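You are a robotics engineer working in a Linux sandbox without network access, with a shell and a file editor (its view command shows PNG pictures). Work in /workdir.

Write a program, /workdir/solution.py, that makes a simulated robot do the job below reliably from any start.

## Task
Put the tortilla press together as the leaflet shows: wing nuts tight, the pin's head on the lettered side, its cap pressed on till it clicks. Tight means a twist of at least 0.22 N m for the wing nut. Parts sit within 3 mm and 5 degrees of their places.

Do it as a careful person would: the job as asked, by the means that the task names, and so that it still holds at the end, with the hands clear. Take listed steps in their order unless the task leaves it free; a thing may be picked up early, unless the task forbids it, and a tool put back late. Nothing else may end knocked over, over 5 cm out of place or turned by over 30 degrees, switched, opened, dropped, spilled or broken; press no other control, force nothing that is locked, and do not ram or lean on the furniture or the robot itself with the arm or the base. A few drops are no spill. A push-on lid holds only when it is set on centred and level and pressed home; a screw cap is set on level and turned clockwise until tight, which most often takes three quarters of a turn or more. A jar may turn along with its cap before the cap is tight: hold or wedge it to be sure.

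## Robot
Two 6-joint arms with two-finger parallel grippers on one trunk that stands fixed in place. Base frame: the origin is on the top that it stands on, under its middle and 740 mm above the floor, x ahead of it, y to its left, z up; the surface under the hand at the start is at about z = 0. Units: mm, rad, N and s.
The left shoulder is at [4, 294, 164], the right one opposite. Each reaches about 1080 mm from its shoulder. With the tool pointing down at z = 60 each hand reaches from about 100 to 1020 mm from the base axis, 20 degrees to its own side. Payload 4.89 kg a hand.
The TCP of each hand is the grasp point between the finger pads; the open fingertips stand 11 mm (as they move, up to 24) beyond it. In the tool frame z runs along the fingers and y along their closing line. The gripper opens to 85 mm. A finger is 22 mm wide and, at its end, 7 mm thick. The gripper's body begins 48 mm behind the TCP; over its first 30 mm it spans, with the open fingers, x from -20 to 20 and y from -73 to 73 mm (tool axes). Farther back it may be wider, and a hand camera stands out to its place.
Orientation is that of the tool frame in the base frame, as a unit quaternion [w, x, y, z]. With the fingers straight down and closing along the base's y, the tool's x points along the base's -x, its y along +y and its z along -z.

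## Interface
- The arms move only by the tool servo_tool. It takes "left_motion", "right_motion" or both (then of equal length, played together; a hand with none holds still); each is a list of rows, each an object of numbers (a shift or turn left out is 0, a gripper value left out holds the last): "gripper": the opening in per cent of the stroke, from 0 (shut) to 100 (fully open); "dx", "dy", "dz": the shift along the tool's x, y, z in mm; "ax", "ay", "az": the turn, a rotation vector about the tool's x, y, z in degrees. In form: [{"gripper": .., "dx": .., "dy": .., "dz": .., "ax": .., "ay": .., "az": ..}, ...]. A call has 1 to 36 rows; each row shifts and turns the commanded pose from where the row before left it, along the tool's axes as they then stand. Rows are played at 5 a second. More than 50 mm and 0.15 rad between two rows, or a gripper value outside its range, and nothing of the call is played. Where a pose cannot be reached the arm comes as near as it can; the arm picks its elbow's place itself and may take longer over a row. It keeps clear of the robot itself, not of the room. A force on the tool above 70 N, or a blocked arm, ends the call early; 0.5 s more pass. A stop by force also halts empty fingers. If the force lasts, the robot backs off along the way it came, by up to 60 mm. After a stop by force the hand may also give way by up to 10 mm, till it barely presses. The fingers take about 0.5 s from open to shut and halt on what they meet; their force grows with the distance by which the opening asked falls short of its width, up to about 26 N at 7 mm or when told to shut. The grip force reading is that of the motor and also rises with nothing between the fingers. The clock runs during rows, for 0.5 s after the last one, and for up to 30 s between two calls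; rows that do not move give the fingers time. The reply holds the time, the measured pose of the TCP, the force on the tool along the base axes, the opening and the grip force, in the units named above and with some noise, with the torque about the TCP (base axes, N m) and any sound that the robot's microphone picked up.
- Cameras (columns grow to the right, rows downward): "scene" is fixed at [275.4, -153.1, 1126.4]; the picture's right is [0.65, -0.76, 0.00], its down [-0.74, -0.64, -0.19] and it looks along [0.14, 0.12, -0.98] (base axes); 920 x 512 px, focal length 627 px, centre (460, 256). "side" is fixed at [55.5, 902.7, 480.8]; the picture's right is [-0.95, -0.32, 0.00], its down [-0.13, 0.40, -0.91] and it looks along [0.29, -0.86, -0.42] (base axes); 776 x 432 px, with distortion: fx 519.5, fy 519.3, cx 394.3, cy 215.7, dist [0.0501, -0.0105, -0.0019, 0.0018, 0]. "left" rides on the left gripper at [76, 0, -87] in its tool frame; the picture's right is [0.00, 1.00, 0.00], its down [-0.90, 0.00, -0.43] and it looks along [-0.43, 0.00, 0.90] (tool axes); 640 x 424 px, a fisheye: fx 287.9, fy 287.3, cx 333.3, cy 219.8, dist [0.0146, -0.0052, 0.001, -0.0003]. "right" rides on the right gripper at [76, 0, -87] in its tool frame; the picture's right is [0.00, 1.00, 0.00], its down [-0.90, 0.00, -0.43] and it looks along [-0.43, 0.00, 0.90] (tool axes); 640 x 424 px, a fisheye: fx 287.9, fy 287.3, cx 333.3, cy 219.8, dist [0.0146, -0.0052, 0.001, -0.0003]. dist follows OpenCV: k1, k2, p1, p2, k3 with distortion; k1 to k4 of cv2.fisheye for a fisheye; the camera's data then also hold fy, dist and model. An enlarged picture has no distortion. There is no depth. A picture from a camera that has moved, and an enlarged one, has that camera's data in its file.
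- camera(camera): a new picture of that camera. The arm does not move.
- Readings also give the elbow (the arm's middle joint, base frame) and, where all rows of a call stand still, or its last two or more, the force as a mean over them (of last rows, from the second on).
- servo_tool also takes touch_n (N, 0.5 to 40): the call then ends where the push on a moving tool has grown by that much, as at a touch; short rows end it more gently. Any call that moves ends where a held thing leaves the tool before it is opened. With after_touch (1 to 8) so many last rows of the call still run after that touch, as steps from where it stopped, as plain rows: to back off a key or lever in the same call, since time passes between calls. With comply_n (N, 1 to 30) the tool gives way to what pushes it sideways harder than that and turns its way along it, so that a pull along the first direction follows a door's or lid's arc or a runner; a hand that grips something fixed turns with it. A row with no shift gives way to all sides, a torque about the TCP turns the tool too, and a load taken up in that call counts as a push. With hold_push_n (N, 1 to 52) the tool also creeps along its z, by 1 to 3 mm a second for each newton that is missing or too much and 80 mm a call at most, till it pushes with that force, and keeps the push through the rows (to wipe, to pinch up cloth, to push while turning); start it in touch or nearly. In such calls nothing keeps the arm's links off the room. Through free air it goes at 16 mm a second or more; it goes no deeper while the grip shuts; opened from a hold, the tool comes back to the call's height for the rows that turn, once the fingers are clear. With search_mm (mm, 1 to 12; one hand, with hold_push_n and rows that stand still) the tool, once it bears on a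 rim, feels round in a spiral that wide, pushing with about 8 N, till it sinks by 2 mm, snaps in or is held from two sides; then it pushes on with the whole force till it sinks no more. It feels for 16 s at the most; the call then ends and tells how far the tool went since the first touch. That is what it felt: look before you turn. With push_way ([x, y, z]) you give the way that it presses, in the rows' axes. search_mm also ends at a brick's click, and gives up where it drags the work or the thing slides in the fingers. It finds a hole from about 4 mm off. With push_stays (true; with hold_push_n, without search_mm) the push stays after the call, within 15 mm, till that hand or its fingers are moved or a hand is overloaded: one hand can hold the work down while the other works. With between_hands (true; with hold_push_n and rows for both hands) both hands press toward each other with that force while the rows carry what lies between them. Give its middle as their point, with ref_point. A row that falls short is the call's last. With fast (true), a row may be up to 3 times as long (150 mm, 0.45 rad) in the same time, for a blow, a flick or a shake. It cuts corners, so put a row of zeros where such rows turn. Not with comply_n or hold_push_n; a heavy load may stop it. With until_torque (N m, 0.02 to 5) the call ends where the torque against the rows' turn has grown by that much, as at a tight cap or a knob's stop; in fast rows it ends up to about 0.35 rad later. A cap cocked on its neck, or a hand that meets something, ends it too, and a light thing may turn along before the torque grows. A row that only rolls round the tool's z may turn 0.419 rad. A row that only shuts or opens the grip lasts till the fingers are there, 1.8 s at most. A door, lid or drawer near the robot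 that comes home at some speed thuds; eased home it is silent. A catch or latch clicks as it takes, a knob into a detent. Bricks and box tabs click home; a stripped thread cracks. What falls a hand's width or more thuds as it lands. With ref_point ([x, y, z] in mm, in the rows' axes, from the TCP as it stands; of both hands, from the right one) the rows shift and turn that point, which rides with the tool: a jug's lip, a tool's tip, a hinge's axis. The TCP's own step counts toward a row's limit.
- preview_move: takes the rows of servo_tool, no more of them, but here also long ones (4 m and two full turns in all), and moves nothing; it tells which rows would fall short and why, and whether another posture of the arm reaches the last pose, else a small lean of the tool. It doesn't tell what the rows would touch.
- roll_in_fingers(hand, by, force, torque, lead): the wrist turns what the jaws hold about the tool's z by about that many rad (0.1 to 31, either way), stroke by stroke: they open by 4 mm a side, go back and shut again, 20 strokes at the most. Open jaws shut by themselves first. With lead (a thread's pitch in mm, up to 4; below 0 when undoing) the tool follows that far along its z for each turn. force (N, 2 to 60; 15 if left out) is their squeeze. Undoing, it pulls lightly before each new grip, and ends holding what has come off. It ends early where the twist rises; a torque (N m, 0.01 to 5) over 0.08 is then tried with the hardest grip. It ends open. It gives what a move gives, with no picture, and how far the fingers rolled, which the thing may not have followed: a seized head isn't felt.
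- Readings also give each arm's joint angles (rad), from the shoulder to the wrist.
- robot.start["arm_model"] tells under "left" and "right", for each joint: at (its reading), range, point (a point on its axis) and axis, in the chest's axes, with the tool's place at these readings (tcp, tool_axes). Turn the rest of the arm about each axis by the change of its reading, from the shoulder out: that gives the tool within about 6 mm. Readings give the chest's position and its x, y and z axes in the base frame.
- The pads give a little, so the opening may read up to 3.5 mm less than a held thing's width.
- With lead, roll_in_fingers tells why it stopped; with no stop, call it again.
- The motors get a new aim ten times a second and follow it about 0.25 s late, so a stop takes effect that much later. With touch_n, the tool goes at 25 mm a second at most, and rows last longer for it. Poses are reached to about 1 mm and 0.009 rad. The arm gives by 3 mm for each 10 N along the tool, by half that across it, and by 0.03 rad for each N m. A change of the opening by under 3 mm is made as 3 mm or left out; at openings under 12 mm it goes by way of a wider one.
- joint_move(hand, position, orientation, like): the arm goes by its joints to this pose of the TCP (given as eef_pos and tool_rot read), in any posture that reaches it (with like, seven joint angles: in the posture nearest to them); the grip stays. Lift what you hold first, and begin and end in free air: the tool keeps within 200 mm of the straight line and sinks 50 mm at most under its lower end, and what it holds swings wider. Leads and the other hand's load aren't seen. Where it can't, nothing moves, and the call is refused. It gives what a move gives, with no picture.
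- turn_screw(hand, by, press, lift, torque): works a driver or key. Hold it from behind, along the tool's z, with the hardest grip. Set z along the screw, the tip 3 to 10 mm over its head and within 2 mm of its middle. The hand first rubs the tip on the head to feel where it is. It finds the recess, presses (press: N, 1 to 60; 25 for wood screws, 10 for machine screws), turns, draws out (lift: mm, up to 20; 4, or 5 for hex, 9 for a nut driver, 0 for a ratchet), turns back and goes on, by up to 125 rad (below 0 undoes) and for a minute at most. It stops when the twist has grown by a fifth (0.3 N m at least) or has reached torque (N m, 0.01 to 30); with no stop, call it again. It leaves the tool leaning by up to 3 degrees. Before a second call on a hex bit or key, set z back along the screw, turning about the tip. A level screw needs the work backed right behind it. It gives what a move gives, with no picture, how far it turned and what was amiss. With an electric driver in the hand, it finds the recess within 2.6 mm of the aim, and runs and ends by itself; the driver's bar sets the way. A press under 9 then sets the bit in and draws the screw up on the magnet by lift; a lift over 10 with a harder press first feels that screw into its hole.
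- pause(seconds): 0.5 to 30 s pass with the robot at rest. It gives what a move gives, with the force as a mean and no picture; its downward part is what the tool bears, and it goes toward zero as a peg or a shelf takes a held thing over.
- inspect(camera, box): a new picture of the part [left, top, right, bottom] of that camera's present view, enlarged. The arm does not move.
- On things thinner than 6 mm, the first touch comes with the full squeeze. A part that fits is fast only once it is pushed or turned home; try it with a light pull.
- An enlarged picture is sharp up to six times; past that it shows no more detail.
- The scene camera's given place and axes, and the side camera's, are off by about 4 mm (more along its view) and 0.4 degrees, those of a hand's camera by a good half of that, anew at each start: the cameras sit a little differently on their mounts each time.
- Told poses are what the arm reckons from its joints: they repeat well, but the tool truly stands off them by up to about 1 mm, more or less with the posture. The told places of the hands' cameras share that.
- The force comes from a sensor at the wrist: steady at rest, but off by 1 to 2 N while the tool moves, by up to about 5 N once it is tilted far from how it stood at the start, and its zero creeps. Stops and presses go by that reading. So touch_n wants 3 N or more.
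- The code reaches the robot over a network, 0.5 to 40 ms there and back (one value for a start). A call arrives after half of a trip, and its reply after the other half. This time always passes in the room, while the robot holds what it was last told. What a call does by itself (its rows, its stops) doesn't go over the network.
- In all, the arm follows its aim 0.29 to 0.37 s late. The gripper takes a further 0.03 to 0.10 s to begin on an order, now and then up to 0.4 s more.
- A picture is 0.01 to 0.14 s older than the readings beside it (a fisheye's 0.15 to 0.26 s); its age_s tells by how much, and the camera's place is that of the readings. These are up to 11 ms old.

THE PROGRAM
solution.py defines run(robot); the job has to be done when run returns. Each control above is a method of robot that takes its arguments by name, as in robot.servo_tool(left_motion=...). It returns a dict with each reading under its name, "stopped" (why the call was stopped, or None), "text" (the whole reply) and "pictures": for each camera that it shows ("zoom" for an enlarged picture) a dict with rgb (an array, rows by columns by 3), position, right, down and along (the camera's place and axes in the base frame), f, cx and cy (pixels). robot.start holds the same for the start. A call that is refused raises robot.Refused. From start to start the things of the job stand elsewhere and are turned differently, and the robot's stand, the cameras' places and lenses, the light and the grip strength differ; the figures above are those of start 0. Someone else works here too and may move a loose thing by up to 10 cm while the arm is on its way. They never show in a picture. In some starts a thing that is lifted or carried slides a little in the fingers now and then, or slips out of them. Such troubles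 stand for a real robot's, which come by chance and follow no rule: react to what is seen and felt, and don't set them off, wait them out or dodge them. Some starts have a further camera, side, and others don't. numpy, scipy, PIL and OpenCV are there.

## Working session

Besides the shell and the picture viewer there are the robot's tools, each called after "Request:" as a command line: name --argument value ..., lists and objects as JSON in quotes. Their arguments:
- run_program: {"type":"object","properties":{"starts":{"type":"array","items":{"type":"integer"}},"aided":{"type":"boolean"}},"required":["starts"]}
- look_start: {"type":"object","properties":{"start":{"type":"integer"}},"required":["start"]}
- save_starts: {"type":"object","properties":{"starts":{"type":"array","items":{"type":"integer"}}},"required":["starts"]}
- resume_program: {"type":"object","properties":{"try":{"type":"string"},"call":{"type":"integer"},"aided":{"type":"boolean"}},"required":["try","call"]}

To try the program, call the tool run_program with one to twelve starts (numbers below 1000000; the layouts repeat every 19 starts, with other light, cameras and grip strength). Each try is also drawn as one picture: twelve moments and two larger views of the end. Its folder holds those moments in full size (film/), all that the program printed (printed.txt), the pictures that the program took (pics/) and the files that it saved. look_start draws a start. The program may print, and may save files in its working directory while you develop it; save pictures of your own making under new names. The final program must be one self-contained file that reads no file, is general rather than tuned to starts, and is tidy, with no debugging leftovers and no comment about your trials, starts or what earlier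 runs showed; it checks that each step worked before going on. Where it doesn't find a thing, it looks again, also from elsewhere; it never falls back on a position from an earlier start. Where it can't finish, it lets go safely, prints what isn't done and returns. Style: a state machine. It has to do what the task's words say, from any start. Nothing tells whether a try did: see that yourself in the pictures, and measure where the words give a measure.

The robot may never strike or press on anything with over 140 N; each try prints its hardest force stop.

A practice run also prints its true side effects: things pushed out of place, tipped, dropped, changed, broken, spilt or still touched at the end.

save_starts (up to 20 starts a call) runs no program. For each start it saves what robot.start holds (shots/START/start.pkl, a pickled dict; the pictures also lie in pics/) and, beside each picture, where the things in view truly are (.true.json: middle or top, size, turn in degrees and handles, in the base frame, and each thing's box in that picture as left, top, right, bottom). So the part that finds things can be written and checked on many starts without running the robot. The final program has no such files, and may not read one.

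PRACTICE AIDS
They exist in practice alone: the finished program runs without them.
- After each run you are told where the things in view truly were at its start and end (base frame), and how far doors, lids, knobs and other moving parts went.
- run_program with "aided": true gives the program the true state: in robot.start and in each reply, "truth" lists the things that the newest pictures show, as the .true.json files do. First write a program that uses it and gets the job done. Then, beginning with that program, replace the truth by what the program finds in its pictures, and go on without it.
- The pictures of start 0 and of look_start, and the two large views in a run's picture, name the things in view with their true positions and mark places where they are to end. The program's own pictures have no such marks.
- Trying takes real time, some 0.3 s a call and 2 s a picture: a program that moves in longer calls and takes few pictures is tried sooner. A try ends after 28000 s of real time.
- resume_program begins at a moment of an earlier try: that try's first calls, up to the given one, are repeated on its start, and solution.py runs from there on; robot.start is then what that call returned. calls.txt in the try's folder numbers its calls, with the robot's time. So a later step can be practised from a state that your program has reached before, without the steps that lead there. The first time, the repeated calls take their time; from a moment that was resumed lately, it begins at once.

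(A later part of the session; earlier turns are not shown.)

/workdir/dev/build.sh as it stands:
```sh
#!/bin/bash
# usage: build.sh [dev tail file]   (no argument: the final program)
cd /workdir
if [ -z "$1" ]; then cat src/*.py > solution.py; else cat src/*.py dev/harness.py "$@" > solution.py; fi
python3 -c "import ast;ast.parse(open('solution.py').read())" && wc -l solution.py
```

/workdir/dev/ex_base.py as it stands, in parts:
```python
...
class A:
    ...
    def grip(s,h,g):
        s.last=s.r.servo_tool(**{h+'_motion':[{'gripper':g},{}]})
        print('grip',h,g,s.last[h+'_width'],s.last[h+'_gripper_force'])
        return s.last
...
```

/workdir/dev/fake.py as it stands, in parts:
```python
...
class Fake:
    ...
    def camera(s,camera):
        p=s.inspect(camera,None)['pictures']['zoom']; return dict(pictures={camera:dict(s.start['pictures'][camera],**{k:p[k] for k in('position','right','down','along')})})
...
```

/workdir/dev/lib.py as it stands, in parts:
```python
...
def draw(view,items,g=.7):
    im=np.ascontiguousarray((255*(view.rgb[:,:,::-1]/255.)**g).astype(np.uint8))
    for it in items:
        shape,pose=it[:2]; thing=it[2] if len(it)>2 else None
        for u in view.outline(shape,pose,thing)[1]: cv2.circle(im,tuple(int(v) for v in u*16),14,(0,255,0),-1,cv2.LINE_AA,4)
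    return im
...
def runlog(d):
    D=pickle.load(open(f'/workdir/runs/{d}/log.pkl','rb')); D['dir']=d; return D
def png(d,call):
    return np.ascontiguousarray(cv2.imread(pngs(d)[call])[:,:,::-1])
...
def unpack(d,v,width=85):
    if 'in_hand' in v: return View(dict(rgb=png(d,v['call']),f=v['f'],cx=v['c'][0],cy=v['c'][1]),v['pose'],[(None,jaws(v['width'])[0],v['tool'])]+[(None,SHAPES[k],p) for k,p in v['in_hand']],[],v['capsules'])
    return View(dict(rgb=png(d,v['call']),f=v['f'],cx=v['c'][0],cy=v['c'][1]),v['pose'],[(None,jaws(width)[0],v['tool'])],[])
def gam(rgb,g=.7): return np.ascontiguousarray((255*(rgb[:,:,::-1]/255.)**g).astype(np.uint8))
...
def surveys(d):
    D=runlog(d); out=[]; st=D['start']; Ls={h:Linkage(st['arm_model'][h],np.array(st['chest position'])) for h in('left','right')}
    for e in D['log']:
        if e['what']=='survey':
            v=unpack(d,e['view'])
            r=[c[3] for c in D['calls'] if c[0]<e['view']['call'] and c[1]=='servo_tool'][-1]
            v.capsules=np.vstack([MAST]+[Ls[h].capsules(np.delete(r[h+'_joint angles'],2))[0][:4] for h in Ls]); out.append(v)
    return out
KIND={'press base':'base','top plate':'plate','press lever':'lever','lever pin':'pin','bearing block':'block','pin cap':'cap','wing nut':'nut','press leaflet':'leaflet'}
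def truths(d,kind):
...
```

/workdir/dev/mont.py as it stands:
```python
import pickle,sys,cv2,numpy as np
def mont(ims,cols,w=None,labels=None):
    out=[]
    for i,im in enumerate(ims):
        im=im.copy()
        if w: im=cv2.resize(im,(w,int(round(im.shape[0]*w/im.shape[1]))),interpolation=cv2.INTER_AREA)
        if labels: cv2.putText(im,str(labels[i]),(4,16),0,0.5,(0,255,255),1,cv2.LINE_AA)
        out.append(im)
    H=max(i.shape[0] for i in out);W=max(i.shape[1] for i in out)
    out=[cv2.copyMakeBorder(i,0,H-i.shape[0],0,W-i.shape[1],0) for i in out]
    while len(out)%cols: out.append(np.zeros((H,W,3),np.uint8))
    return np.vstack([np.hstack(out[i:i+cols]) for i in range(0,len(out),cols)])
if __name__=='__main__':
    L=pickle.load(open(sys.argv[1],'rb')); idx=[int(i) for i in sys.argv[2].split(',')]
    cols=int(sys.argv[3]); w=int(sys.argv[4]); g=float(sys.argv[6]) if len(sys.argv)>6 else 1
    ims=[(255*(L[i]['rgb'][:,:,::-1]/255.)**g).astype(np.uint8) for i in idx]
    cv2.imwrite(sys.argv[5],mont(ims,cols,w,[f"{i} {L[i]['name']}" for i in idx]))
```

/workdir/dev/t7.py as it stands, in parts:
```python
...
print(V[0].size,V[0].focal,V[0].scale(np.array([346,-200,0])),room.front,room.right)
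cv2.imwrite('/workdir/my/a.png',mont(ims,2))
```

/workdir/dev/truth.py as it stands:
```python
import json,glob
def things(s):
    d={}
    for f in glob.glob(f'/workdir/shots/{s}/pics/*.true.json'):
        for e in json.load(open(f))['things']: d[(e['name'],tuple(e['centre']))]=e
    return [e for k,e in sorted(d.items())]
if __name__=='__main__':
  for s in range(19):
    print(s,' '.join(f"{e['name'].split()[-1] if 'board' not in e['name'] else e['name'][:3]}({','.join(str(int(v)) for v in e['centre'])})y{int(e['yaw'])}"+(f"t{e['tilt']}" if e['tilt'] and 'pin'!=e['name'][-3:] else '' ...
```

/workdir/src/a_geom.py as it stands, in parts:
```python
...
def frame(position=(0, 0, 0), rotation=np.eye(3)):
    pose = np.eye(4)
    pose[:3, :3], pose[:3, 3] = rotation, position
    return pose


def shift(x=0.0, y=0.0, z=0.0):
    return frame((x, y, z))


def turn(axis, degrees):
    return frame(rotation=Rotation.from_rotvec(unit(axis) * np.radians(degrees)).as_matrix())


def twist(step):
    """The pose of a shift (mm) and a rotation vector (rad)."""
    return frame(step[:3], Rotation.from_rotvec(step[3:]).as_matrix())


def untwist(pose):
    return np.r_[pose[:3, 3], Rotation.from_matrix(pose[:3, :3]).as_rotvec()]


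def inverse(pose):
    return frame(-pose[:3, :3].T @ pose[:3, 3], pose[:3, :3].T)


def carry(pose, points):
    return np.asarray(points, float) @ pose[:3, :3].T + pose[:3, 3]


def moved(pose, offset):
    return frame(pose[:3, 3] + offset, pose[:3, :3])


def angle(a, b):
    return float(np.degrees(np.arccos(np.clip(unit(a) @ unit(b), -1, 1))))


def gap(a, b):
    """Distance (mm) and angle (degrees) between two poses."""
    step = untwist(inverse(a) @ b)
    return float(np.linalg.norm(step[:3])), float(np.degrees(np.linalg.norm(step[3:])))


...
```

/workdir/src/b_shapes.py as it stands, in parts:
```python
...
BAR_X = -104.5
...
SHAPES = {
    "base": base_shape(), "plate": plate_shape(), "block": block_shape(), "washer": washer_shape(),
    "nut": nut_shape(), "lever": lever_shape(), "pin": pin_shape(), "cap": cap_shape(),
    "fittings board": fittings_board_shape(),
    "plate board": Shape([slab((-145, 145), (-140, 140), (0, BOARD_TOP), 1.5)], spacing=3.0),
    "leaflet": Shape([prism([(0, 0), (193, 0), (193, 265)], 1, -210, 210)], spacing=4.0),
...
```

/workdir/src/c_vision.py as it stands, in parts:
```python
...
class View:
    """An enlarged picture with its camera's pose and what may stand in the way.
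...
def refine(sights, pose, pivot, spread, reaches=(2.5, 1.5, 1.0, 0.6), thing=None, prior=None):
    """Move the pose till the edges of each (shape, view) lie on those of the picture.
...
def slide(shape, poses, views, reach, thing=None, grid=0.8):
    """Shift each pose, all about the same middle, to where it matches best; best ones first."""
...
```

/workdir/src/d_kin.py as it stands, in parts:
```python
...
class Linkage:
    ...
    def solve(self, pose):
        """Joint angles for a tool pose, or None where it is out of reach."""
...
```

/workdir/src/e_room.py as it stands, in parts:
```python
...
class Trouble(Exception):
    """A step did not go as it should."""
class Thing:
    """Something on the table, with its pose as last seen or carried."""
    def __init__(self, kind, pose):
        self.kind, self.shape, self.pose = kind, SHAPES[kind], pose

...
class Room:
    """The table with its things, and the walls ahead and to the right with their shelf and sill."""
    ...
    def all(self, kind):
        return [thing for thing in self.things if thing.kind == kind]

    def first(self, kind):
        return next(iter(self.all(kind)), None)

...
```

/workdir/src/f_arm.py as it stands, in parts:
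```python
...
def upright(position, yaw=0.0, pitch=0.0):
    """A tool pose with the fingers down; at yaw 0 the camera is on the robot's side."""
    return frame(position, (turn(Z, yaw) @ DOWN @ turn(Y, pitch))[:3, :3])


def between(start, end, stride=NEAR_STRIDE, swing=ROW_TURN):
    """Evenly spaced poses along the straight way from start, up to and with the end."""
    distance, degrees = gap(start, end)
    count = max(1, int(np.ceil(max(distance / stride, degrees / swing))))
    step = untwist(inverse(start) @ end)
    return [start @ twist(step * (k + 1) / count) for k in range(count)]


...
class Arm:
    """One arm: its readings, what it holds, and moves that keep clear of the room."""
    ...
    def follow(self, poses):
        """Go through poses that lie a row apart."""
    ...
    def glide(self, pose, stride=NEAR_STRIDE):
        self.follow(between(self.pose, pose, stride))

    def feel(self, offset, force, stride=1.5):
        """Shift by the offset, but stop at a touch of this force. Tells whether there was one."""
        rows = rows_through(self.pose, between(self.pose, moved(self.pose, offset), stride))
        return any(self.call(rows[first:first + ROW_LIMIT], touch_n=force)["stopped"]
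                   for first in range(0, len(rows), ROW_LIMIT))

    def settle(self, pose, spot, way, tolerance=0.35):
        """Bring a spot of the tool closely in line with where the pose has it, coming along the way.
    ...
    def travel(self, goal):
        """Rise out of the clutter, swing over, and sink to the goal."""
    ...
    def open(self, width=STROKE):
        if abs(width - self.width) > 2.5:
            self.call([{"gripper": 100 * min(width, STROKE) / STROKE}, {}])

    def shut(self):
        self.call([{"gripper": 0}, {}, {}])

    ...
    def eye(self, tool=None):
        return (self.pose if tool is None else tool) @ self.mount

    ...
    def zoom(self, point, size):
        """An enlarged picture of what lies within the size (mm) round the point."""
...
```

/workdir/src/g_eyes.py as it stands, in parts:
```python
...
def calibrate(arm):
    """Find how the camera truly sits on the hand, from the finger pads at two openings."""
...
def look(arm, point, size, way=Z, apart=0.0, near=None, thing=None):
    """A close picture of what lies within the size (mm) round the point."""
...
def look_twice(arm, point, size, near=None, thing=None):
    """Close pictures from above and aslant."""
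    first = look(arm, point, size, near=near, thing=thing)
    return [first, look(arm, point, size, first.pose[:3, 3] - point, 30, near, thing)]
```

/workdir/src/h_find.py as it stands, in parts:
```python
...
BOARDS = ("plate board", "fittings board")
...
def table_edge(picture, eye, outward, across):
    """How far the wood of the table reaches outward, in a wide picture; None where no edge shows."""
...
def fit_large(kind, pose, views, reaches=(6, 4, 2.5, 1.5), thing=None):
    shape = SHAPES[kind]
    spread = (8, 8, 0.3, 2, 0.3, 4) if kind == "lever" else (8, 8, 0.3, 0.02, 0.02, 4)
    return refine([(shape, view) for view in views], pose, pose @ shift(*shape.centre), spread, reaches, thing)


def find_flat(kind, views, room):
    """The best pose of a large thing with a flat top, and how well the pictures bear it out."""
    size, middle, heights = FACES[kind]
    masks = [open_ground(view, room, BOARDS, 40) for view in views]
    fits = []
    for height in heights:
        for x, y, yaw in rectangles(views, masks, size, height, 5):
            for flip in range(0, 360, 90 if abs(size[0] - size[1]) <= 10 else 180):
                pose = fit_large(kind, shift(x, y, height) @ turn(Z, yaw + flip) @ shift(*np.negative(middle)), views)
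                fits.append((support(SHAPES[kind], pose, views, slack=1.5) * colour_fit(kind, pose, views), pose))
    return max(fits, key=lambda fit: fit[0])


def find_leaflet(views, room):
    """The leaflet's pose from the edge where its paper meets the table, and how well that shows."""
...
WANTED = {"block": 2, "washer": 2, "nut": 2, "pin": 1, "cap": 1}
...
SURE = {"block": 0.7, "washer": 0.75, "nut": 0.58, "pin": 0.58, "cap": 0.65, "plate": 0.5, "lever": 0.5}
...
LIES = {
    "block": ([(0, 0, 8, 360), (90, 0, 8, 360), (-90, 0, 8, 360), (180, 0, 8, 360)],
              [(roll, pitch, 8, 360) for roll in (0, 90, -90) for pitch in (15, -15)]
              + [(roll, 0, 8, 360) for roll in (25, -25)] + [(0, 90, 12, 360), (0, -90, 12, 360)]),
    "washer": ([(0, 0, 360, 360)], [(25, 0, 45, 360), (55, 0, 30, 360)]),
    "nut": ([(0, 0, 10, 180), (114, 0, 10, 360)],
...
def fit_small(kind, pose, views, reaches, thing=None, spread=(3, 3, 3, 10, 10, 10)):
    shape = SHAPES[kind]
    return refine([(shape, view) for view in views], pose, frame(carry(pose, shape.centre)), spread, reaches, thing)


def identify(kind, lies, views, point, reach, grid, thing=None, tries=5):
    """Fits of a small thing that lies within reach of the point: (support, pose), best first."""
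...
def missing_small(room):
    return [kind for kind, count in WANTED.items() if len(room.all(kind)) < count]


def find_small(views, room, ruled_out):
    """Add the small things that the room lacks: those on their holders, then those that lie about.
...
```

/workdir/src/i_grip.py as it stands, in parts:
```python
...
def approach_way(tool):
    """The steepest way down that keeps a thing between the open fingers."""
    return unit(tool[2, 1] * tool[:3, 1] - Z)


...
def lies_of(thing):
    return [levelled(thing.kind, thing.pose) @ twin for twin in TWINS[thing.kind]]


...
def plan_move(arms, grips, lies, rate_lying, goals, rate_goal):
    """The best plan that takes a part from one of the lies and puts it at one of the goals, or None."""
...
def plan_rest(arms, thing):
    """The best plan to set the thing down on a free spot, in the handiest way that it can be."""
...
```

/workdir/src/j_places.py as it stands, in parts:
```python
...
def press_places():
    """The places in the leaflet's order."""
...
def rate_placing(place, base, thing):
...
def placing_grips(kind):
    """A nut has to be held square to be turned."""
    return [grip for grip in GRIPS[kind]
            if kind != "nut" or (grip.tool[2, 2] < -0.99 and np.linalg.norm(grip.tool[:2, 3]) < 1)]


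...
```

```bash
cd /workdir; cat > src/k_skills.py <<'E'


# ---------------------------------------------------------------- looking closely

# Where to look at a part, as points in its frame and the size round them.
DETAILS = {"plate": [((0, 52, 9), 70), ((0, -52, 9), 70), ((BAR_X, 0, 30), 170)],
           "lever": [((10, 0, 0), 80), ((70, 0, 0), 110)], "pin": [((0, 0, 15), 60), ((0, 0, 70), 70)]}


def details(thing):
    whole = [(thing.shape.centre, 2 * thing.shape.radius + 24)]
    return [(carry(thing.pose, point), size) for point, size in DETAILS.get(thing.kind, whole)]


def best_fit(thing, starts, views, reach, spread):
    """The best fit of the thing near any of the start poses: (support, pose)."""
    fits = []
    for start in starts:
        pose = slide(thing.shape, [start], views, reach, thing)[0]
        pose = fit_small(thing.kind, pose, views, (3, 2, 1.2, 0.7), thing, spread)
        fits.append((support(thing.shape, pose, views, thing, 0.6), pose))
    return max(fits, key=lambda fit: fit[0])


def examine(arm, thing):
    """Look closely at how a loose thing lies. Gives the share of its edges that the pictures bear out."""
    if thing.kind == "plate":
        views = look_twice(arm, thing.middle, 270, thing=thing)
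        share, pose = best_fit(thing, [thing.pose], views, (10, 10, 10), (4, 4, 4, 2, 2, 3))
    elif thing.kind == "lever":
        aslant = Z + 0.7 * thing.pose[:3, 1] * np.sign(thing.pose[0, 1])
        views = [look(arm, carry(thing.pose, (x, 0, 12)), 110, way, thing=thing)
                 for x, way in ((20, Z), (20, aslant), (218, aslant), (218, Z))]
        middle = shift(*thing.shape.centre)
        starts = [thing.pose @ middle @ spin @ turn(X, roll) @ inverse(middle)
                  for spin in spins(Z, 180) for roll in (0, 8, -8)]
        share, pose = best_fit(thing, starts, views, (8, 8, 10), (4, 4, 4, 6, 6, 3))
    else:
        views = look_twice(arm, thing.middle, 2 * thing.shape.radius + 40, thing=thing)
        fits = [identify(thing.kind, lies, views, thing.middle, (13, 13, 8), 0.9, thing)[0] for lies in LIES[thing.kind]]
        share, pose = max(fits, key=lambda fit: fit[0])
    if share > SURE[thing.kind]:
        thing.pose, thing.examined = pose, True
        for board in arm.room.things:
            if board.kind in BOARDS and thing.shape.radius < 30:
                board.pose = refine([(board.shape, view) for view in views], board.pose, frame(thing.middle),
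                                    (0.3, 0.3, 0.1, 0.01, 0.01, 0.05), (3, 2, 1.2), board)
    return share


def confirm(arm, thing):
    """From just above, see that the thing still lies where it was, and sharpen its pose."""
    views = [arm.zoom(point, size + 10) for point, size in details(thing)]
    share, pose = best_fit(thing, [thing.pose], views, (4, 4, 0), (3, 3, 0.1, 0.2, 0.2, 3))
    if share < SURE[thing.kind] - 0.1:
        raise Trouble(f"the {thing.kind} is no longer where it was seen")
    thing.pose = pose


def measure_hold(arm, grip):
    """See how the load sits between the fingers, where it may have slid or swung."""
    load = arm.load
    views = [arm.zoom(point, size) for point, size in details(load)]
    sights, pinch = [(load.shape, view) for view in views], shift(*carry(inverse(grip.tool), grip.point))
    pivot = arm.pose @ pinch

    def fit(start, spread):
        pose = refine(sights, start, pivot, spread, (3, 2, 1.2, 0.7, 0.5), load)
        return support(load.shape, pose, views, load, 0.5), pose

    share, pose = fit(load.pose, (2, 0.2, 0.25, 0.5, 1, 1))
    if share < SURE[load.kind] + 0.1:
        starts = [pivot @ turn(Y, swing) @ shift(aside, 0, out) @ inverse(pivot) @ load.pose
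                  for swing in (0, 4, -4, 10, -10, 20, -20, 35, -35) for aside in (0, 4, -4) for out in (0, 4)]
        starts.sort(key=lambda start: -support(load.shape, start, views, load, 1.5))
        looser = max((fit(start, (3, 0.3, 3, 1, 8, 2)) for start in starts[:8]), key=lambda entry: entry[0])
        share, pose = looser if looser[0] > share + 0.06 else (share, pose)
    if share < SURE[load.kind] - 0.2:
        raise Trouble(f"the {load.kind} does not sit in the fingers as it should")
    arm.hold, load.pose = inverse(arm.pose) @ pose, pose


def locate_base(base, place, views):
    """The base's pose, most closely at the landmark of this place."""
    pivot = base.pose @ shift(*place.sights.mean(0))
    pose = base.pose
    if support(base.shape, pose, views, base, 1.0) < 0.6:
        pose = slide(base.shape, [pose], views, (9, 9, 2), base)[0]
    pose = refine([(base.shape, view) for view in views], pose, pivot, (3, 3, 1, 0.01, 0.01, 0.5), (3, 2, 1.2), base)
    yaw = 0.5 if len(place.sights) > 1 else 0.01
    pose = refine([(place.landmark, view) for view in views], pose, pivot, (1, 1, 0.3, 0.01, 0.01, yaw),
                  (1.2, 0.8, 0.5), base)
    if support(place.landmark, pose, views, base, 0.6) < 0.45:
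        raise Trouble("the base is not where it was seen")
    return pose


# ---------------------------------------------------------------- taking and letting go

def lower(arm, goal, way, force=5.0, beyond=0.0):
    """Go along the way to the goal, or till a touch. Gives the mm by which the hand stayed short."""
    def short():
        return float((goal[:3, 3] - arm.pose[:3, 3]) @ way)

    if arm.feel(way * (short() + beyond), force):
        pressed = short()
        arm.glide(moved(arm.pose, -0.5 * way))
        return pressed
    return short()


def take(arm, thing, grip, stance):
    """Grip the thing and lift it."""
    spin = inverse(thing.pose) @ stance.part
    way = approach_way(stance.tool)
    arm.open(max(stance.opening, 44))
    arm.travel(moved(stance.tool, -45 * way))
    confirm(arm, thing)
    tool = thing.pose @ spin @ grip.tool
    arm.open(stance.opening)
    arm.settle(moved(tool, -22 * way), (0, 0, 15), way, 0.6)
    if lower(arm, tool, way) > 2.5:
        raise Trouble(f"the fingers met something on their way to the {thing.kind}")
    arm.shut()
    if not grip.width - 4.5 < arm.width < grip.width + 3:
        raise Trouble(f"the fingers did not close on the {thing.kind}")
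    astray = twist(untwist(inverse(arm.pose) @ tool) * (1, 0, 1, 0, 1, 0))
    arm.load, arm.hold, arm.held_width = thing, astray @ inverse(grip.tool), arm.width
    arm.follow(between(arm.pose, moved(arm.pose, -10 * way), 3) + [moved(arm.pose, -back * way) for back in (20, 32, 45)])
    measure_hold(arm, grip)


def release(arm, opening, way=Z):
    """Open the fingers and draw the hand away."""
    arm.load = None
    arm.open(max(opening, arm.width + 6))
    arm.follow([moved(arm.pose, rise * way) for rise in (4, 10, 20, 32, 45)])


def set_down(arm, stance):
    """Put the load down to rest at the stance."""
    tool = stance.part @ inverse(arm.hold)
    arm.travel(moved(tool, 12 * Z))
    lower(arm, tool, -Z, 3.5, 1.0)
    thing = arm.load
    release(arm, stance.opening)
    thing.examined = False


# ---------------------------------------------------------------- fastening

NUT_TORQUE = 0.33


def screw_down(arm, base, place):
    """Turn the nut that the hand holds on the stud's tip, stroke by stroke, till it is tight."""
    nut, stud = arm.load, base.pose @ place.pose
    arm.load = None
    for stroke in range(26):
        start = arm.pose
        axis = carry(inverse(arm.pose), nut.pose[:3, 3]) if stroke == 0 else carry(inverse(arm.pose), stud[:3, 3])
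        reply = arm.call([{"az": STROKE_TURN / 9}] * 9, hold_push_n=3, until_torque=NUT_TORQUE, ref_point=axis.tolist())
        print(stroke, (arm.pose[:3, 3] - stud[:3, 3]).round(2), round(gap(start, arm.pose)[1]), arm.force, arm.torque, arm.width, reply["stopped"], reply.get("sound"))
        if reply["stopped"]:
            print(reply["text"])
            break
        arm.open(46)
        arm.call([{"az": -STROKE_TURN / 8}] * 8 + [{}])
        arm.shut()
    nut.pose = arm.pose @ arm.hold
    release(arm, 46)
E
cat > src/l_job.py <<'E'


# ---------------------------------------------------------------- the job

PARKED = {"left": upright((346, 420, 450)), "right": upright((346, -380, 450))}
STATIONS = {"right": (-200, 0, -380), "left": (220, 420)}
LARGE = {"base": 0.35, "plate": 0.35, "plate board": 0.35, "fittings board": 0.35, "leaflet": 0.35, "lever": 0.35}
HOVER = 24.0


class Job:
    """The state machine. Each state is a method that returns the next one, or None at the end."""

    def __init__(self, robot):
        self.robot, self.room = robot, Room()
        self.arms = [Arm(robot, name, self.room) for name in PARKED]
        self.arms[0].partner, self.arms[1].partner = self.arms[::-1]
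        self.places = press_places()
        self.place = self.thing = self.plan = None
        self.staging, self.sights, self.ruled_out = False, [], []
        self.surveys = self.setbacks = self.misses = 0

    @property
    def base(self):
        return self.room.first("base")

    def placed(self):
        return [place.thing for place in self.places if place.thing]

    def move_base(self, pose):
        change = pose @ inverse(self.base.pose)
        for thing in self.placed() + [self.base]:
            thing.pose = change @ thing.pose

    def park(self, arm):
        if gap(arm.pose, PARKED[arm.name])[0] > 10:
            arm.travel(PARKED[arm.name])

    def use(self, arm):
        self.park(arm.partner)
        return arm

    def run(self):
        state = self.get_ready
        while state:
            try:
                state = state()
            except Trouble as trouble:
                print(f"setback: {trouble}")
                state = self.recover

    # Finding the things

    def get_ready(self):
        self.room.things.append(Thing("unseen", frame()))
        left, right = self.arms
        self.park(left)
        right.travel(upright((346, STATIONS["right"][0], 450)))
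        for arm in self.arms:
            calibrate(arm)
        picture = self.robot.camera(camera="right")["pictures"]["right"]
        self.room.right = -(table_edge(picture, right.eye(), -Y, np.arange(200, 660, 8.0)[:, None] * X) or 585)
        self.room.front = table_edge(picture, right.eye(), X, np.arange(-560, -240, 6.0)[:, None] * Y) or 695
        return self.survey

    def survey(self):
        room, views = self.room, []
        for arm in self.arms[::-1]:
            self.use(arm).open()
            for y in STATIONS[arm.name]:
                arm.travel(upright((346, y, 450)))
                views.append(arm.picture((203, 0, 463, 258)))
        self.surveys += 1
        room.things[:] = [thing for thing in room.things
                          if thing in self.placed() or thing.kind in ("base", "leaflet", *BOARDS)]
        for kind, least in LARGE.items():
            known = room.first(kind)
            if known in self.placed() or (known and still_there(known, views, least)):
                continue
            found = [thing for thing in room.things if thing is not known]
            room.things[:] = found
            share, pose = find_leaflet(views, room) if kind == "leaflet" else find_flat(kind, views, room)
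            if known:
                room.things.append(known)
                if share > least and kind == "base":
                    self.move_base(pose)
                elif share > least:
                    known.pose = pose
            elif share > least:
                room.things.append(Thing(kind, pose))
        find_small(views, room, self.ruled_out)
        if missing_small(room) and self.ruled_out:
            self.ruled_out.clear()
            find_small(views, room, self.ruled_out)
        return self.choose

    # One part after the other

    def choose(self):
        self.place = next((place for place in self.places if not place.thing), None)
        if self.place is None:
            return self.finish
        loose = [thing for thing in self.room.all(self.place.kind) if thing not in self.placed()]
        if not loose or not self.base:
            raise Trouble(f"the {self.place.kind if self.base else 'base'} was not found")
        self.thing = loose[self.setbacks % len(loose)]
        return self.inspect

    def inspect(self):
        thing = self.thing
        near = [other for other in self.room.things if other.kind in WANTED and other is not thing
                and other not in self.placed() and not other.examined
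                and np.linalg.norm(other.middle - thing.middle) < other.shape.radius + thing.shape.radius + 25
                and thing.kind in WANTED]
        arm = self.use(min(self.arms, key=lambda arm: abs(np.linalg.norm(arm.linkage.foot[:2] - thing.middle[:2]) - 200)))
        arm.open()
        for other in near + [thing]:
            if examine(arm, other) < SURE[other.kind]:
                self.ruled_out.append((other.kind, other.middle))
                raise Trouble(f"a close look does not show the {other.kind}")
        return self.make_plan

    def make_plan(self):
        thing, place, base = self.thing, self.place, self.base
        stood = [(arm.pose, arm.joints) for arm in self.arms]
        for arm in self.arms:
            arm.pose, arm.joints = PARKED[arm.name], arm.linkage.solve(PARKED[arm.name])
        self.plan = plan_move(self.arms, placing_grips(thing.kind), lies_of(thing), rate_taking,
                              [base.pose @ place.pose @ twin for twin in place.twins], rate_placing(place, base, thing))
        self.staging = self.plan is None
        if self.staging:
            self.plan = plan_rest(self.arms, thing)
        for arm, (pose, joints) in zip(self.arms, stood):
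            arm.pose, arm.joints = pose, joints
        if self.plan is None:
            raise Trouble(f"no way to take the {thing.kind}")
        self.use(self.plan.arm)
        self.twin = inverse(base.pose @ place.pose) @ self.plan.put.part
        return self.pick if self.staging else self.sight_place

    def sight_place(self):
        arm, place, base = self.plan.arm, self.place, self.base
        arm.open()
        near = arm.linkage.solve(self.plan.put.tool)
        self.sights = []
        for point in carry(base.pose, place.sights):
            if abs(place.way[2]) > 0.5:
                self.sights += look_twice(arm, point, 90, near)
            else:
                self.sights += [look(arm, point, 90, Z - slope * base.pose[:3, :3] @ place.way, near=near)
                                for slope in (0.15, 1.0)]
        self.move_base(locate_base(base, place, self.sights))
        return self.pick

    def pick(self):
        take(self.plan.arm, self.thing, self.plan.grip, self.plan.take)
        self.misses = 0
        return self.stage if self.staging else self.align

    def stage(self):
        set_down(self.plan.arm, self.plan.put)
        return self.inspect

    def goal(self, back=0.0):
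        """The tool pose that has the load at its place, or so far back along its way in."""
        tool = self.base.pose @ self.place.pose @ self.twin @ inverse(self.plan.arm.hold)
        return moved(tool, -back * self.way())

    def way(self):
        return self.base.pose[:3, :3] @ self.place.way

    def align(self):
        arm, place, base = self.plan.arm, self.place, self.base
        arm.travel(self.goal(place.entry + (6 if place.kind == "plate" else HOVER)))
        measure_hold(arm, self.plan.grip)
        views = [arm.zoom(point, 50) for point in carry(base.pose, place.sights)]
        self.move_base(locate_base(base, place, self.sights + views))
        arm.settle(self.goal(place.entry + 3), carry(arm.hold, place.key), self.way())
        return self.insert

    def insert(self):
        arm, place = self.plan.arm, self.place
        allowed = {"washer": 4.5, "nut": place.entry + 1}.get(place.kind, 2.2)
        short = lower(arm, self.goal(), self.way(), 4 if place.kind in ("washer", "nut") else 7, 1.5)
        print("short", short)
        if short > allowed:
            self.misses += 1
            if self.misses > 3:
                raise Trouble(f"the {place.name} does not go in")
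            arm.glide(self.goal(place.entry + HOVER))
            return self.align
        if place.kind == "nut":
            screw_down(arm, self.base, place)
        else:
            release(arm, self.plan.put.opening)
        return self.verify

    def verify(self):
        arm, place, base, thing = self.plan.arm, self.place, self.base, self.thing
        arm.open()
        target = base.pose @ place.pose
        if place.kind == "washer":
            thing.pose = target
        near = arm.joints
        views = [look(arm, point, 90, near=near, thing=thing) for point in carry(base.pose, place.sights)]
        views.append(look(arm, carry(base.pose, place.sights[0]), 90, Z, 35, near, thing))
        share, thing.pose = best_fit(thing, [thing.pose], views, (3, 3, 2), (3, 3, 1, 1, 1, 5))
        place.thing = thing
        try:
            self.move_base(locate_base(base, place, views))
        finally:
            place.thing = None
        share, thing.pose = best_fit(thing, [thing.pose], views, (3, 3, 2), (3, 3, 1, 1, 1, 5))
        print("verify", place.name, round(share, 2), untwist(inverse(base.pose @ place.pose) @ thing.pose) * [1, 1, 1, 57.3, 57.3, 57.3])
        place.thing = thing
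        self.setbacks = 0
        return self.choose

    def recover(self):
        self.setbacks += 1
        return None

    def finish(self):
        for arm in self.arms:
            self.park(arm)
        return None


def run(robot):
    Job(robot).run()
E
python3 - <<'E'
p='src/e_room.py'; s=open(p).read()
s=s.replace("self.kind, self.shape, self.pose = kind, SHAPES[kind], pose","self.kind, self.shape, self.pose, self.examined = kind, SHAPES[kind], pose, False")
open(p,'w').write(s)
p='src/h_find.py'; s=open(p).read()
s=s.replace('''def find_flat(''','''def still_there(thing, views, least):
    pose = fit_large(thing.kind, thing.pose, views, thing=thing)
    return gap(pose, thing.pose)[0] < 8 and support(thing.shape, pose, views, thing, 1.5) > least


def find_flat(''')
open(p,'w').write(s)
E
cat > dev/harness.py <<'E'


# ================================================================ DEV HARNESS
import pickle, time, traceback, sys, base64, zlib
SNAP = None
class Tap:
    def __init__(s, robot):
        s.r, s.start, s.Refused, s.n, s.last, s.calls = robot, robot.start, robot.Refused, 0, robot.start, []
        if SNAP: s.start = {**robot.start, **SNAP['start']}; s.n = SNAP['n']
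        s.truth = {}
        s.see(robot.start)
    def see(s, r):
        t = r.get('truth')
        if t: s.truth = t
    def __getattr__(s, name):
        f = getattr(s.r, name)
        def call(**kw):
            s.n += 1
            r = f(**kw); s.last = r; s.see(r)
            for p in r.get('pictures', {}).values(): p['call'] = s.n
            s.calls.append((s.n, name, kw, {k: v for k, v in r.items() if k != 'pictures'}))
            if r.get('stopped') or r.get('sound'): print(f"   [{s.n}] stopped={str(r.get('stopped'))[:90]} sound={r.get('sound')}")
            return r
        return call
_view_init = View.__init__
def _vi(self, picture, *a, **k):
    _view_init(self, picture, *a, **k); self.call = picture.get('call'); self.width = CUR.get('width', 85)
View.__init__ = _vi
CUR = {}
_picture = Arm.picture
def _pic(self, box):
    CUR['width'] = round(self.width); return _picture(self, box)
Arm.picture = _pic
def shape_key(shape):
    return next((k for k, v in SHAPES.items() if v is shape), None)
def pack(view):
    return dict(call=view.call, pose=view.pose, f=view.focal, c=view.centre + .5, tool=view.in_hand[0][2], width=view.width,
                in_hand=[(shape_key(s), p) for o, s, p in view.in_hand[1:]], capsules=view.capsules)
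LOG = []
VIEWS = []
_zoom = Arm.zoom
def _z(self, *a):
    v = _zoom(self, *a); VIEWS.append(v); return v
Arm.zoom = _z
SUP = []
_support = support
def support(shape, pose, views, *a, **k):
    q = _support(shape, pose, views, *a, **k); SUP.append((q, pose, views)); return q
def six(p): return untwist(p) * [1, 1, 1, 57.3, 57.3, 57.3]
def traced(name, subject):
    f = globals()[name]
    def g(*a, **k):
        SUP.clear(); th = subject(*a); before = th.pose.copy(); err = None
        try: r = f(*a, **k); return r
        except Trouble as e: err = e; r = None; raise
        finally:
            pose = r if name == 'locate_base' and r is not None else r[1] if name == 'best_fit' and r else th.pose
            hit = [e for e in SUP if e[1] is pose] or sorted(SUP, key=lambda e: e[0])
            if hit:
                q, pose, views = hit[-1]
                ref = shift(*(a[1].sights.mean(0) if name == 'locate_base' else th.shape.centre))
                print(f"   {name} {th.kind} q={q:.2f} moved {six(inverse(before @ ref) @ pose @ ref).round(1)} pics {[v.call for v in views]}", err or '')
                LOG.append(dict(what='fit', name=name, kind=th.kind, q=q, pose=pose, before=before, views=[pack(v) for v in views], n=CUR['tap'].n,
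                                things=[(t.kind, t.pose) for t in views[0].things if t is not th]))
    globals()[name] = g
traced('examine', lambda arm, th: th); traced('confirm', lambda arm, th: th); traced('measure_hold', lambda arm, g: arm.load); traced('locate_base', lambda b, *a: b)
def save(tap):
    pickle.dump(dict(log=LOG, calls=tap.calls, start={k: v for k, v in tap.start.items() if k != 'pictures'}), open('log.pkl', 'wb'))
np.set_printoptions(precision=2, suppress=True, linewidth=200)
def true_pose(e):
    kind = {'press base': 'base', 'top plate': 'plate', 'press lever': 'lever', 'lever pin': 'pin', 'bearing block': 'block', 'pin cap': 'cap',
            'wing nut': 'nut', 'press leaflet': 'leaflet'}.get(e['name'], e['name'])
    R = turn(Z, e['yaw'] + (90 if kind == 'leaflet' else 0))
    if kind == 'pin': R = R @ turn(X, -90)
    elif e['tilt'] > 30: R = R @ turn(X, e['tilt'])
    return kind, moved(R @ shift(*-SHAPES[kind].centre), e['centre'])
def setup(robot):
    tap = Tap(robot); room = Room()
    arms = [Arm(tap, n, room) for n in ('left', 'right')]
    arms[0].partner, arms[1].partner = arms[::-1]
    return tap, room, arms
def snapshot(job, tap):
    st = {k: tap.start[k] for k in ('arm_model', 'chest position')}
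    st['pictures'] = {h: dict({k: v for k, v in tap.start['pictures'][h].items() if k != 'rgb'}, rgb=np.zeros((424, 640, 0), np.uint8)) for h in ('left', 'right')}
    T = job.room.things
    return dict(n=tap.n, start=st, things=[(t.kind, t.pose, t.examined) for t in T], walls=(job.room.front, job.room.right),
                places=[T.index(p.thing) if p.thing else None for p in job.places], mounts=[a.mount for a in job.arms])
def restore(job):
    for k, p, e in SNAP['things']: job.room.things.append(Thing(k, p)); job.room.things[-1].examined = e
    job.room.front, job.room.right = SNAP['walls']
    for p, i in zip(job.places, SNAP['places']): p.thing = None if i is None else job.room.things[i]
    for a, m in zip(job.arms, SNAP['mounts']): a.mount = m
STOP_AFTER = None
class Enough(BaseException): pass
def run(robot):
    tap = CUR['tap'] = Tap(robot); job = Job(tap)
    def wrap(name):
        f = getattr(job, name)
        def g():
            if name == 'choose':
                LOG.append(dict(what='snap', snap=snapshot(job, tap))); save(tap)
                if STOP_AFTER is not None and len(job.placed()) >= STOP_AFTER: raise Enough
            print(f"{name} call {tap.n} t={tap.last.get('t', 0):.0f} cpu={time.process_time():.0f}", job.place.name if name == 'inspect' else '', flush=True)
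            r = f()
            if name == 'make_plan':
                p = job.plan; print(f"   plan {p.arm.name} staging={job.staging} w{p.grip.width} g{p.grip.cost:.1f} take {p.take.cost:.1f}/{angle(p.take.tool[:3,2],-Z):.0f}deg/o{p.take.opening} put {p.put.cost:.1f}/{angle(p.put.tool[:3,2],-Z):.0f}deg")
            if name == 'survey': print('   ', [(t.kind, t.middle.round().astype(int).tolist()) for t in job.room.things if t not in job.placed()])
            return r
        setattr(job, name, g)
    for name, f in list(vars(Job).items()):
        if callable(f) and f.__code__.co_argcount == 1 and name not in ('run', 'placed', 'way') and not name.startswith('_') and name not in NOT_STATES: wrap(name)
    if SNAP: restore(job); job.get_ready = lambda: job.choose
    try: job.run()
    except Enough: pass
    except Exception: traceback.print_exc(file=sys.stdout)
    save(tap); print('end t', tap.last.get('t'), 'calls', tap.n)
NOT_STATES = ()
E
cat > dev/mk.py <<'E'
# usage: mk.py [stop_after] [run dir] [number of parts placed]   -> dev build; prints the call to resume from
import sys,pickle,base64,zlib,subprocess
tail=f"STOP_AFTER={sys.argv[1] if len(sys.argv)>1 else None}\n"
if len(sys.argv)>2:
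    S=[e['snap'] for e in pickle.load(open(f'/workdir/runs/{sys.argv[2]}/log.pkl','rb'))['log'] if e['what']=='snap']
    s=[s for s in S if sum(p is not None for p in s['places'])==int(sys.argv[3])][int(sys.argv[4]) if len(sys.argv)>4 else 0]
    tail+=f"SNAP=pickle.loads(zlib.decompress(base64.b64decode({base64.b64encode(zlib.compress(pickle.dumps(s)))!r})))\n"; print('resume at call',s['n'])
open('/tmp/tail.py','w').write(tail); subprocess.run(['/workdir/dev/build.sh','/tmp/tail.py'])
E
cat > dev/show.py <<'E'
# usage: show.py run n1,n2 [width]  -> my/a.png with the fits that used those picture calls
from lib import *
d=sys.argv[1]; D=runlog(d); ims=[]; W=int(sys.argv[3]) if len(sys.argv)>3 else 380
for n in map(int,sys.argv[2].split(',')):
    E=[e for e in D['log'] if e['what']=='fit' and any(v['call']==n for v in e['views'])]
    if not E: ims.append(gam(png(d,n))); continue
    e=E[-1]; pv=[v for v in e['views'] if v['call']==n][0]; v=unpack(d,pv)
    if e['name']=='measure_hold': v.in_hand=v.in_hand[:1]
    v.things=[Thing(*t) for t in e['things']]
    ims.append(cv2.putText(draw(v,[(SHAPES[e['kind']],e['pose'])]),f"{n} {e['name']} {e['q']:.2f}",(4,26),0,.9,(0,255,255),2))
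cv2.imwrite('/workdir/my/a.png',mont(ims,min(len(ims),1520//W),W))
E
python3 dev/mk.py 6
```

```text
2129 solution.py
```

Request:
run_program --starts '[0]'

```text
start 0: the program ran to its end; ended at 255 s after 176 calls; force stops 0; side effects: press washer is still touched; picture: runs/010_start0/film.png
truly, at the start (base frame, mm): press base middle [386.0, 58.0, 56.0], turned -91.0 degrees; top plate middle [398.0, 358.0, 38.0], turned -93.0 degrees; press lever middle [248.0, 334.0, 22.0], turned -89.0 degrees; lever pin middle [379.0, -308.0, 21.0], turned -86.0 degrees; bearing block middle [246.0, -227.0, 22.0], turned 107.0 degrees; washer middle [380.0, -182.0, 19.0], turned 4.0 degrees; bearing block middle [479.0, -267.0, 22.0], turned 74.0 degrees; washer middle [384.0, -242.0, 19.0], turned 4.0 degrees; pin cap middle [374.0, -402.0, 9.0], turned -112.0 degrees; wing nut middle [279.0, -132.0, 10.0], turned -170.0 degrees; wing nut middle [192.0, -144.0, 10.0], turned 58.0 degrees; press leaflet middle [628.0, 52.0, 133.0], turned -89.0 degrees; fittings board middle [364.0, -244.0, 11.0], turned -86.0 degrees
truly, at the end (base frame, mm): press base middle [386.0, 58.0, 56.0], turned -91.0 degrees; top plate middle [387.0, 49.0, 52.0], turned -91.0 degrees; press lever middle [248.0, 334.0, 22.0], turned -89.0 degrees; lever pin middle [379.0, -308.0, 21.0], turned -86.0 degrees; bearing block middle [328.0, -61.0, 36.0], turned -91.0 degrees; washer middle [441.0, -76.0, 85.0], turned 1.0 degrees; bearing block middle [440.0, -64.0, 36.0], turned -91.0 degrees; washer middle [384.0, -242.0, 19.0], turned 4.0 degrees; pin cap middle [374.0, -402.0, 9.0], turned -112.0 degrees; wing nut middle [279.0, -132.0, 10.0], turned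 -170.0 degrees; wing nut middle [192.0, -144.0, 10.0], turned 58.0 degrees; fittings board middle [364.0, -244.0, 11.0], turned -86.0 degrees; press leaflet middle [628.0, 52.0, 133.0], turned -89.0 degrees; plate board middle [387.0, 373.0, 5.0], turned -89.0 degrees
 [ 0.8  1.6  1.7  0.7  1.9 -0.6] pics [104, 106] 
make_plan call 106 t=0 cpu=26 
   plan right staging=False w24 g1.2 take 2.6/30deg/o38 put 1.8/30deg
sight_place call 106 t=0 cpu=27 
   locate_base base q=0.92 moved [-0.5 -0.1 -0.8  0.   0.  -0.2] pics [108, 110] 
pick call 110 t=0 cpu=27 
   confirm block q=0.98 moved [-0.7 -0.2 -0.1  0.1 -0.  -0. ] pics [113] 
   measure_hold block q=0.95 moved [-0.3 -0.4  0.1 -0.   0.2 -0.1] pics [120] 
align call 120 t=0 cpu=27 
   measure_hold block q=0.96 moved [ 0.6  0.3  0.4 -0.   0.  -0.3] pics [122] 
   locate_base base q=0.94 moved [-0.2 -0.   0.   0.   0.  -0.1] pics [108, 110, 123] 
insert call 126 t=188 cpu=28 
short -0.18367170797804971
verify call 129 t=198 cpu=28 
   locate_base base q=0.88 moved [ 0.   0.  -0.2  0.   0.   0.2] pics [132, 134] 
verify bearing block on the lettered side 0.98 [-0.55  0.31  0.16  0.18  0.43  0.19]
choose call 134 t=0 cpu=28 
inspect call 134 t=0 cpu=28 washer on the far side
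   examine washer q=0.95 moved [-2.3  1.   2.4 -3.   0.5  0.1] pics [136, 138] 
make_plan call 138 t=0 cpu=28 
   plan right staging=False w20 g0.0 take 0.8/1deg/o34 put 1.7/0deg
sight_place call 138 t=0 cpu=29 
   locate_base base q=0.87 moved [ 0.4  0.5 -0.1 -0.   0.  -0.1] pics [140, 142] 
pick call 142 t=0 cpu=29 
   confirm washer q=0.95 moved [ 0.8 -0.4  0.  -0.  -0.1 -0. ] pics [145] 
   measure_hold washer q=0.95 moved [-0.1  0.4 -0.  -0.1  0.5  0.2] pics [152] 
align call 152 t=0 cpu=30 
   measure_hold washer q=0.95 moved [-0.9  0.5  0.  -0.1  0.5  0.1] pics [154] 
   locate_base base q=0.91 moved [-0.1  0.3 -0.4 -0.   0.   0. ] pics [140, 142, 155] 
insert call 158 t=234 cpu=30 
   [159] stopped=stopped in row 5 (right hand): the force on the tool changed by as much as was asked; the  sound=None
short 10.700549361197432
align call 161 t=238 cpu=30 
   measure_hold washer q=0.95 moved [-1.2  0.3  0.1 -0.1  0.3  0.1] pics [163] 
   locate_base base q=0.91 moved [ 0.1  0.2 -0.3 -0.   0.   0. ] pics [140, 142, 164] 
insert call 170 t=249 cpu=30 
   [171] stopped=stopped in row 5 (right hand): the force on the tool changed by as much as was asked; the  sound=None
short 11.062536129966261
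align call 173 t=253 cpu=30 
   measure_hold washer q=0.95 moved [-0.6  0.4 -0.  -0.1  0.2  0.1] pics [175] 
   locate_base base q=0.87 moved [-0. -0. -0.  0.  0.  0.] pics [140, 142, 176] the base is not where it was seen
setback: the base is not where it was seen
recover call 176 t=0 cpu=30 
end t None calls 176
```

```bash
cd /workdir; head -48 runs/010_start0/printed.txt | cut -c1-170; cd dev; python3 show.py 010_start0 145,152,154,155,140,142,163,176
```

```text
get_ready call 0 t=0 cpu=0 
survey call 17 t=0 cpu=1 
    [('base', [388, 57, 53]), ('plate', [398, 360, 39]), ('plate board', [386, 376, 6]), ('fittings board', [365, -245, 10]), ('leaflet', [632, 45, 134]), ('lever', [248,
choose call 27 t=0 cpu=19 
inspect call 27 t=0 cpu=19 top plate
   examine plate q=0.83 moved [ 1.6  0.3  0.7 -0.3  0.4 -0.1] pics [29, 31] 
make_plan call 31 t=0 cpu=20 
   plan left staging=False w24 g0.0 take 1.1/1deg/o38 put 0.8/0deg
sight_place call 31 t=0 cpu=20 
   locate_base base q=0.95 moved [-1.3 -1.7  4.5  0.   0.  -0.1] pics [33, 35, 37, 39] 
pick call 39 t=0 cpu=20 
   confirm plate q=0.83 moved [ 0.3  0.3 -0.2 -0.   0.1 -0.1] pics [42, 43, 44] 
   measure_hold plate q=0.82 moved [ 0.7  0.2  1.3  0.2 -0.1  0.1] pics [50, 51, 52] 
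align call 52 t=0 cpu=21 
   measure_hold plate q=0.81 moved [ 0.2  1.1  0.9  0.   0.1 -0. ] pics [54, 55, 56] 
   locate_base base q=0.88 moved [-0.1  0.2  0.  -0.  -0.   0.1] pics [33, 35, 37, 39, 57, 58] 
insert call 62 t=82 cpu=22 
short -0.04833192042679061
verify call 65 t=88 cpu=22 
   locate_base base q=0.92 moved [ 0.2 -0.2 -0.1  0.  -0.  -0. ] pics [68, 70, 72] 
verify top plate 0.87 [ 0.1   0.37  0.08  0.07  0.54 -0.02]
choose call 72 t=0 cpu=22 
inspect call 72 t=0 cpu=22 bearing block on the far side
   examine block q=0.98 moved [ 0.8  2.5  3.4  3.  -0.2  0. ] pics [75, 77] 
make_plan call 77 t=0 cpu=24 
   plan right staging=False w24 g0.0 take 1.0/0deg/o38 put 1.2/0deg
sight_place call 77 t=0 cpu=24 
   locate_base base q=0.91 moved [ 0.6 -0.8 -1.7  0.   0.  -0.3] pics [79, 81] 
pick call 81 t=0 cpu=24 
   confirm block q=0.98 moved [-0.5  0.2 -0.   0.1  0.  -0. ] pics [84] 
   measure_hold block q=0.96 moved [-0.5 -0.6  0.2 -0.1  0.3 -0.1] pics [90] 
align call 90 t=0 cpu=24 
   measure_hold block q=0.95 moved [-0.   0.3  0.4  0.1 -0.1  0.1] pics [92] 
   locate_base base q=0.90 moved [-0.2 -0.   0.1  0.  -0.   0.2] pics [79, 81, 93] 
insert call 94 t=135 cpu=25 
short -0.3876114584742418
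verify call 97 t=144 cpu=25 
   locate_base base q=0.85 moved [0.4 0.  0.7 0.  0.  0.2] pics [100, 102] 
verify bearing block on the far side 0.95 [-0.18  0.5  -0.33  0.09 -0.12 -0.16]
choose call 102 t=0 cpu=25 
inspect call 102 t=0 cpu=25 bearing block on the lettered side
   examine block q=0.97 moved [ 0.8  1.6  1.7  0.7  1.9 -0.6] pics [104, 106] 
make_plan call 106 t=0 cpu=26 
   plan right staging=False w24 g1.2 take 2.6/30deg/o38 put 1.8/30deg
sight_place call 106 t=0 cpu=27 
   locate_base base q=0.92 moved [-0.5 -0.1 -0.8  0.   0.  -0.2] pics [108, 110] 
pick call 110 t=0 cpu=27 
   confirm block q=0.98 moved [-0.7 -0.2 -0.1  0.1 -0.  -0. ] pics [113] 
```

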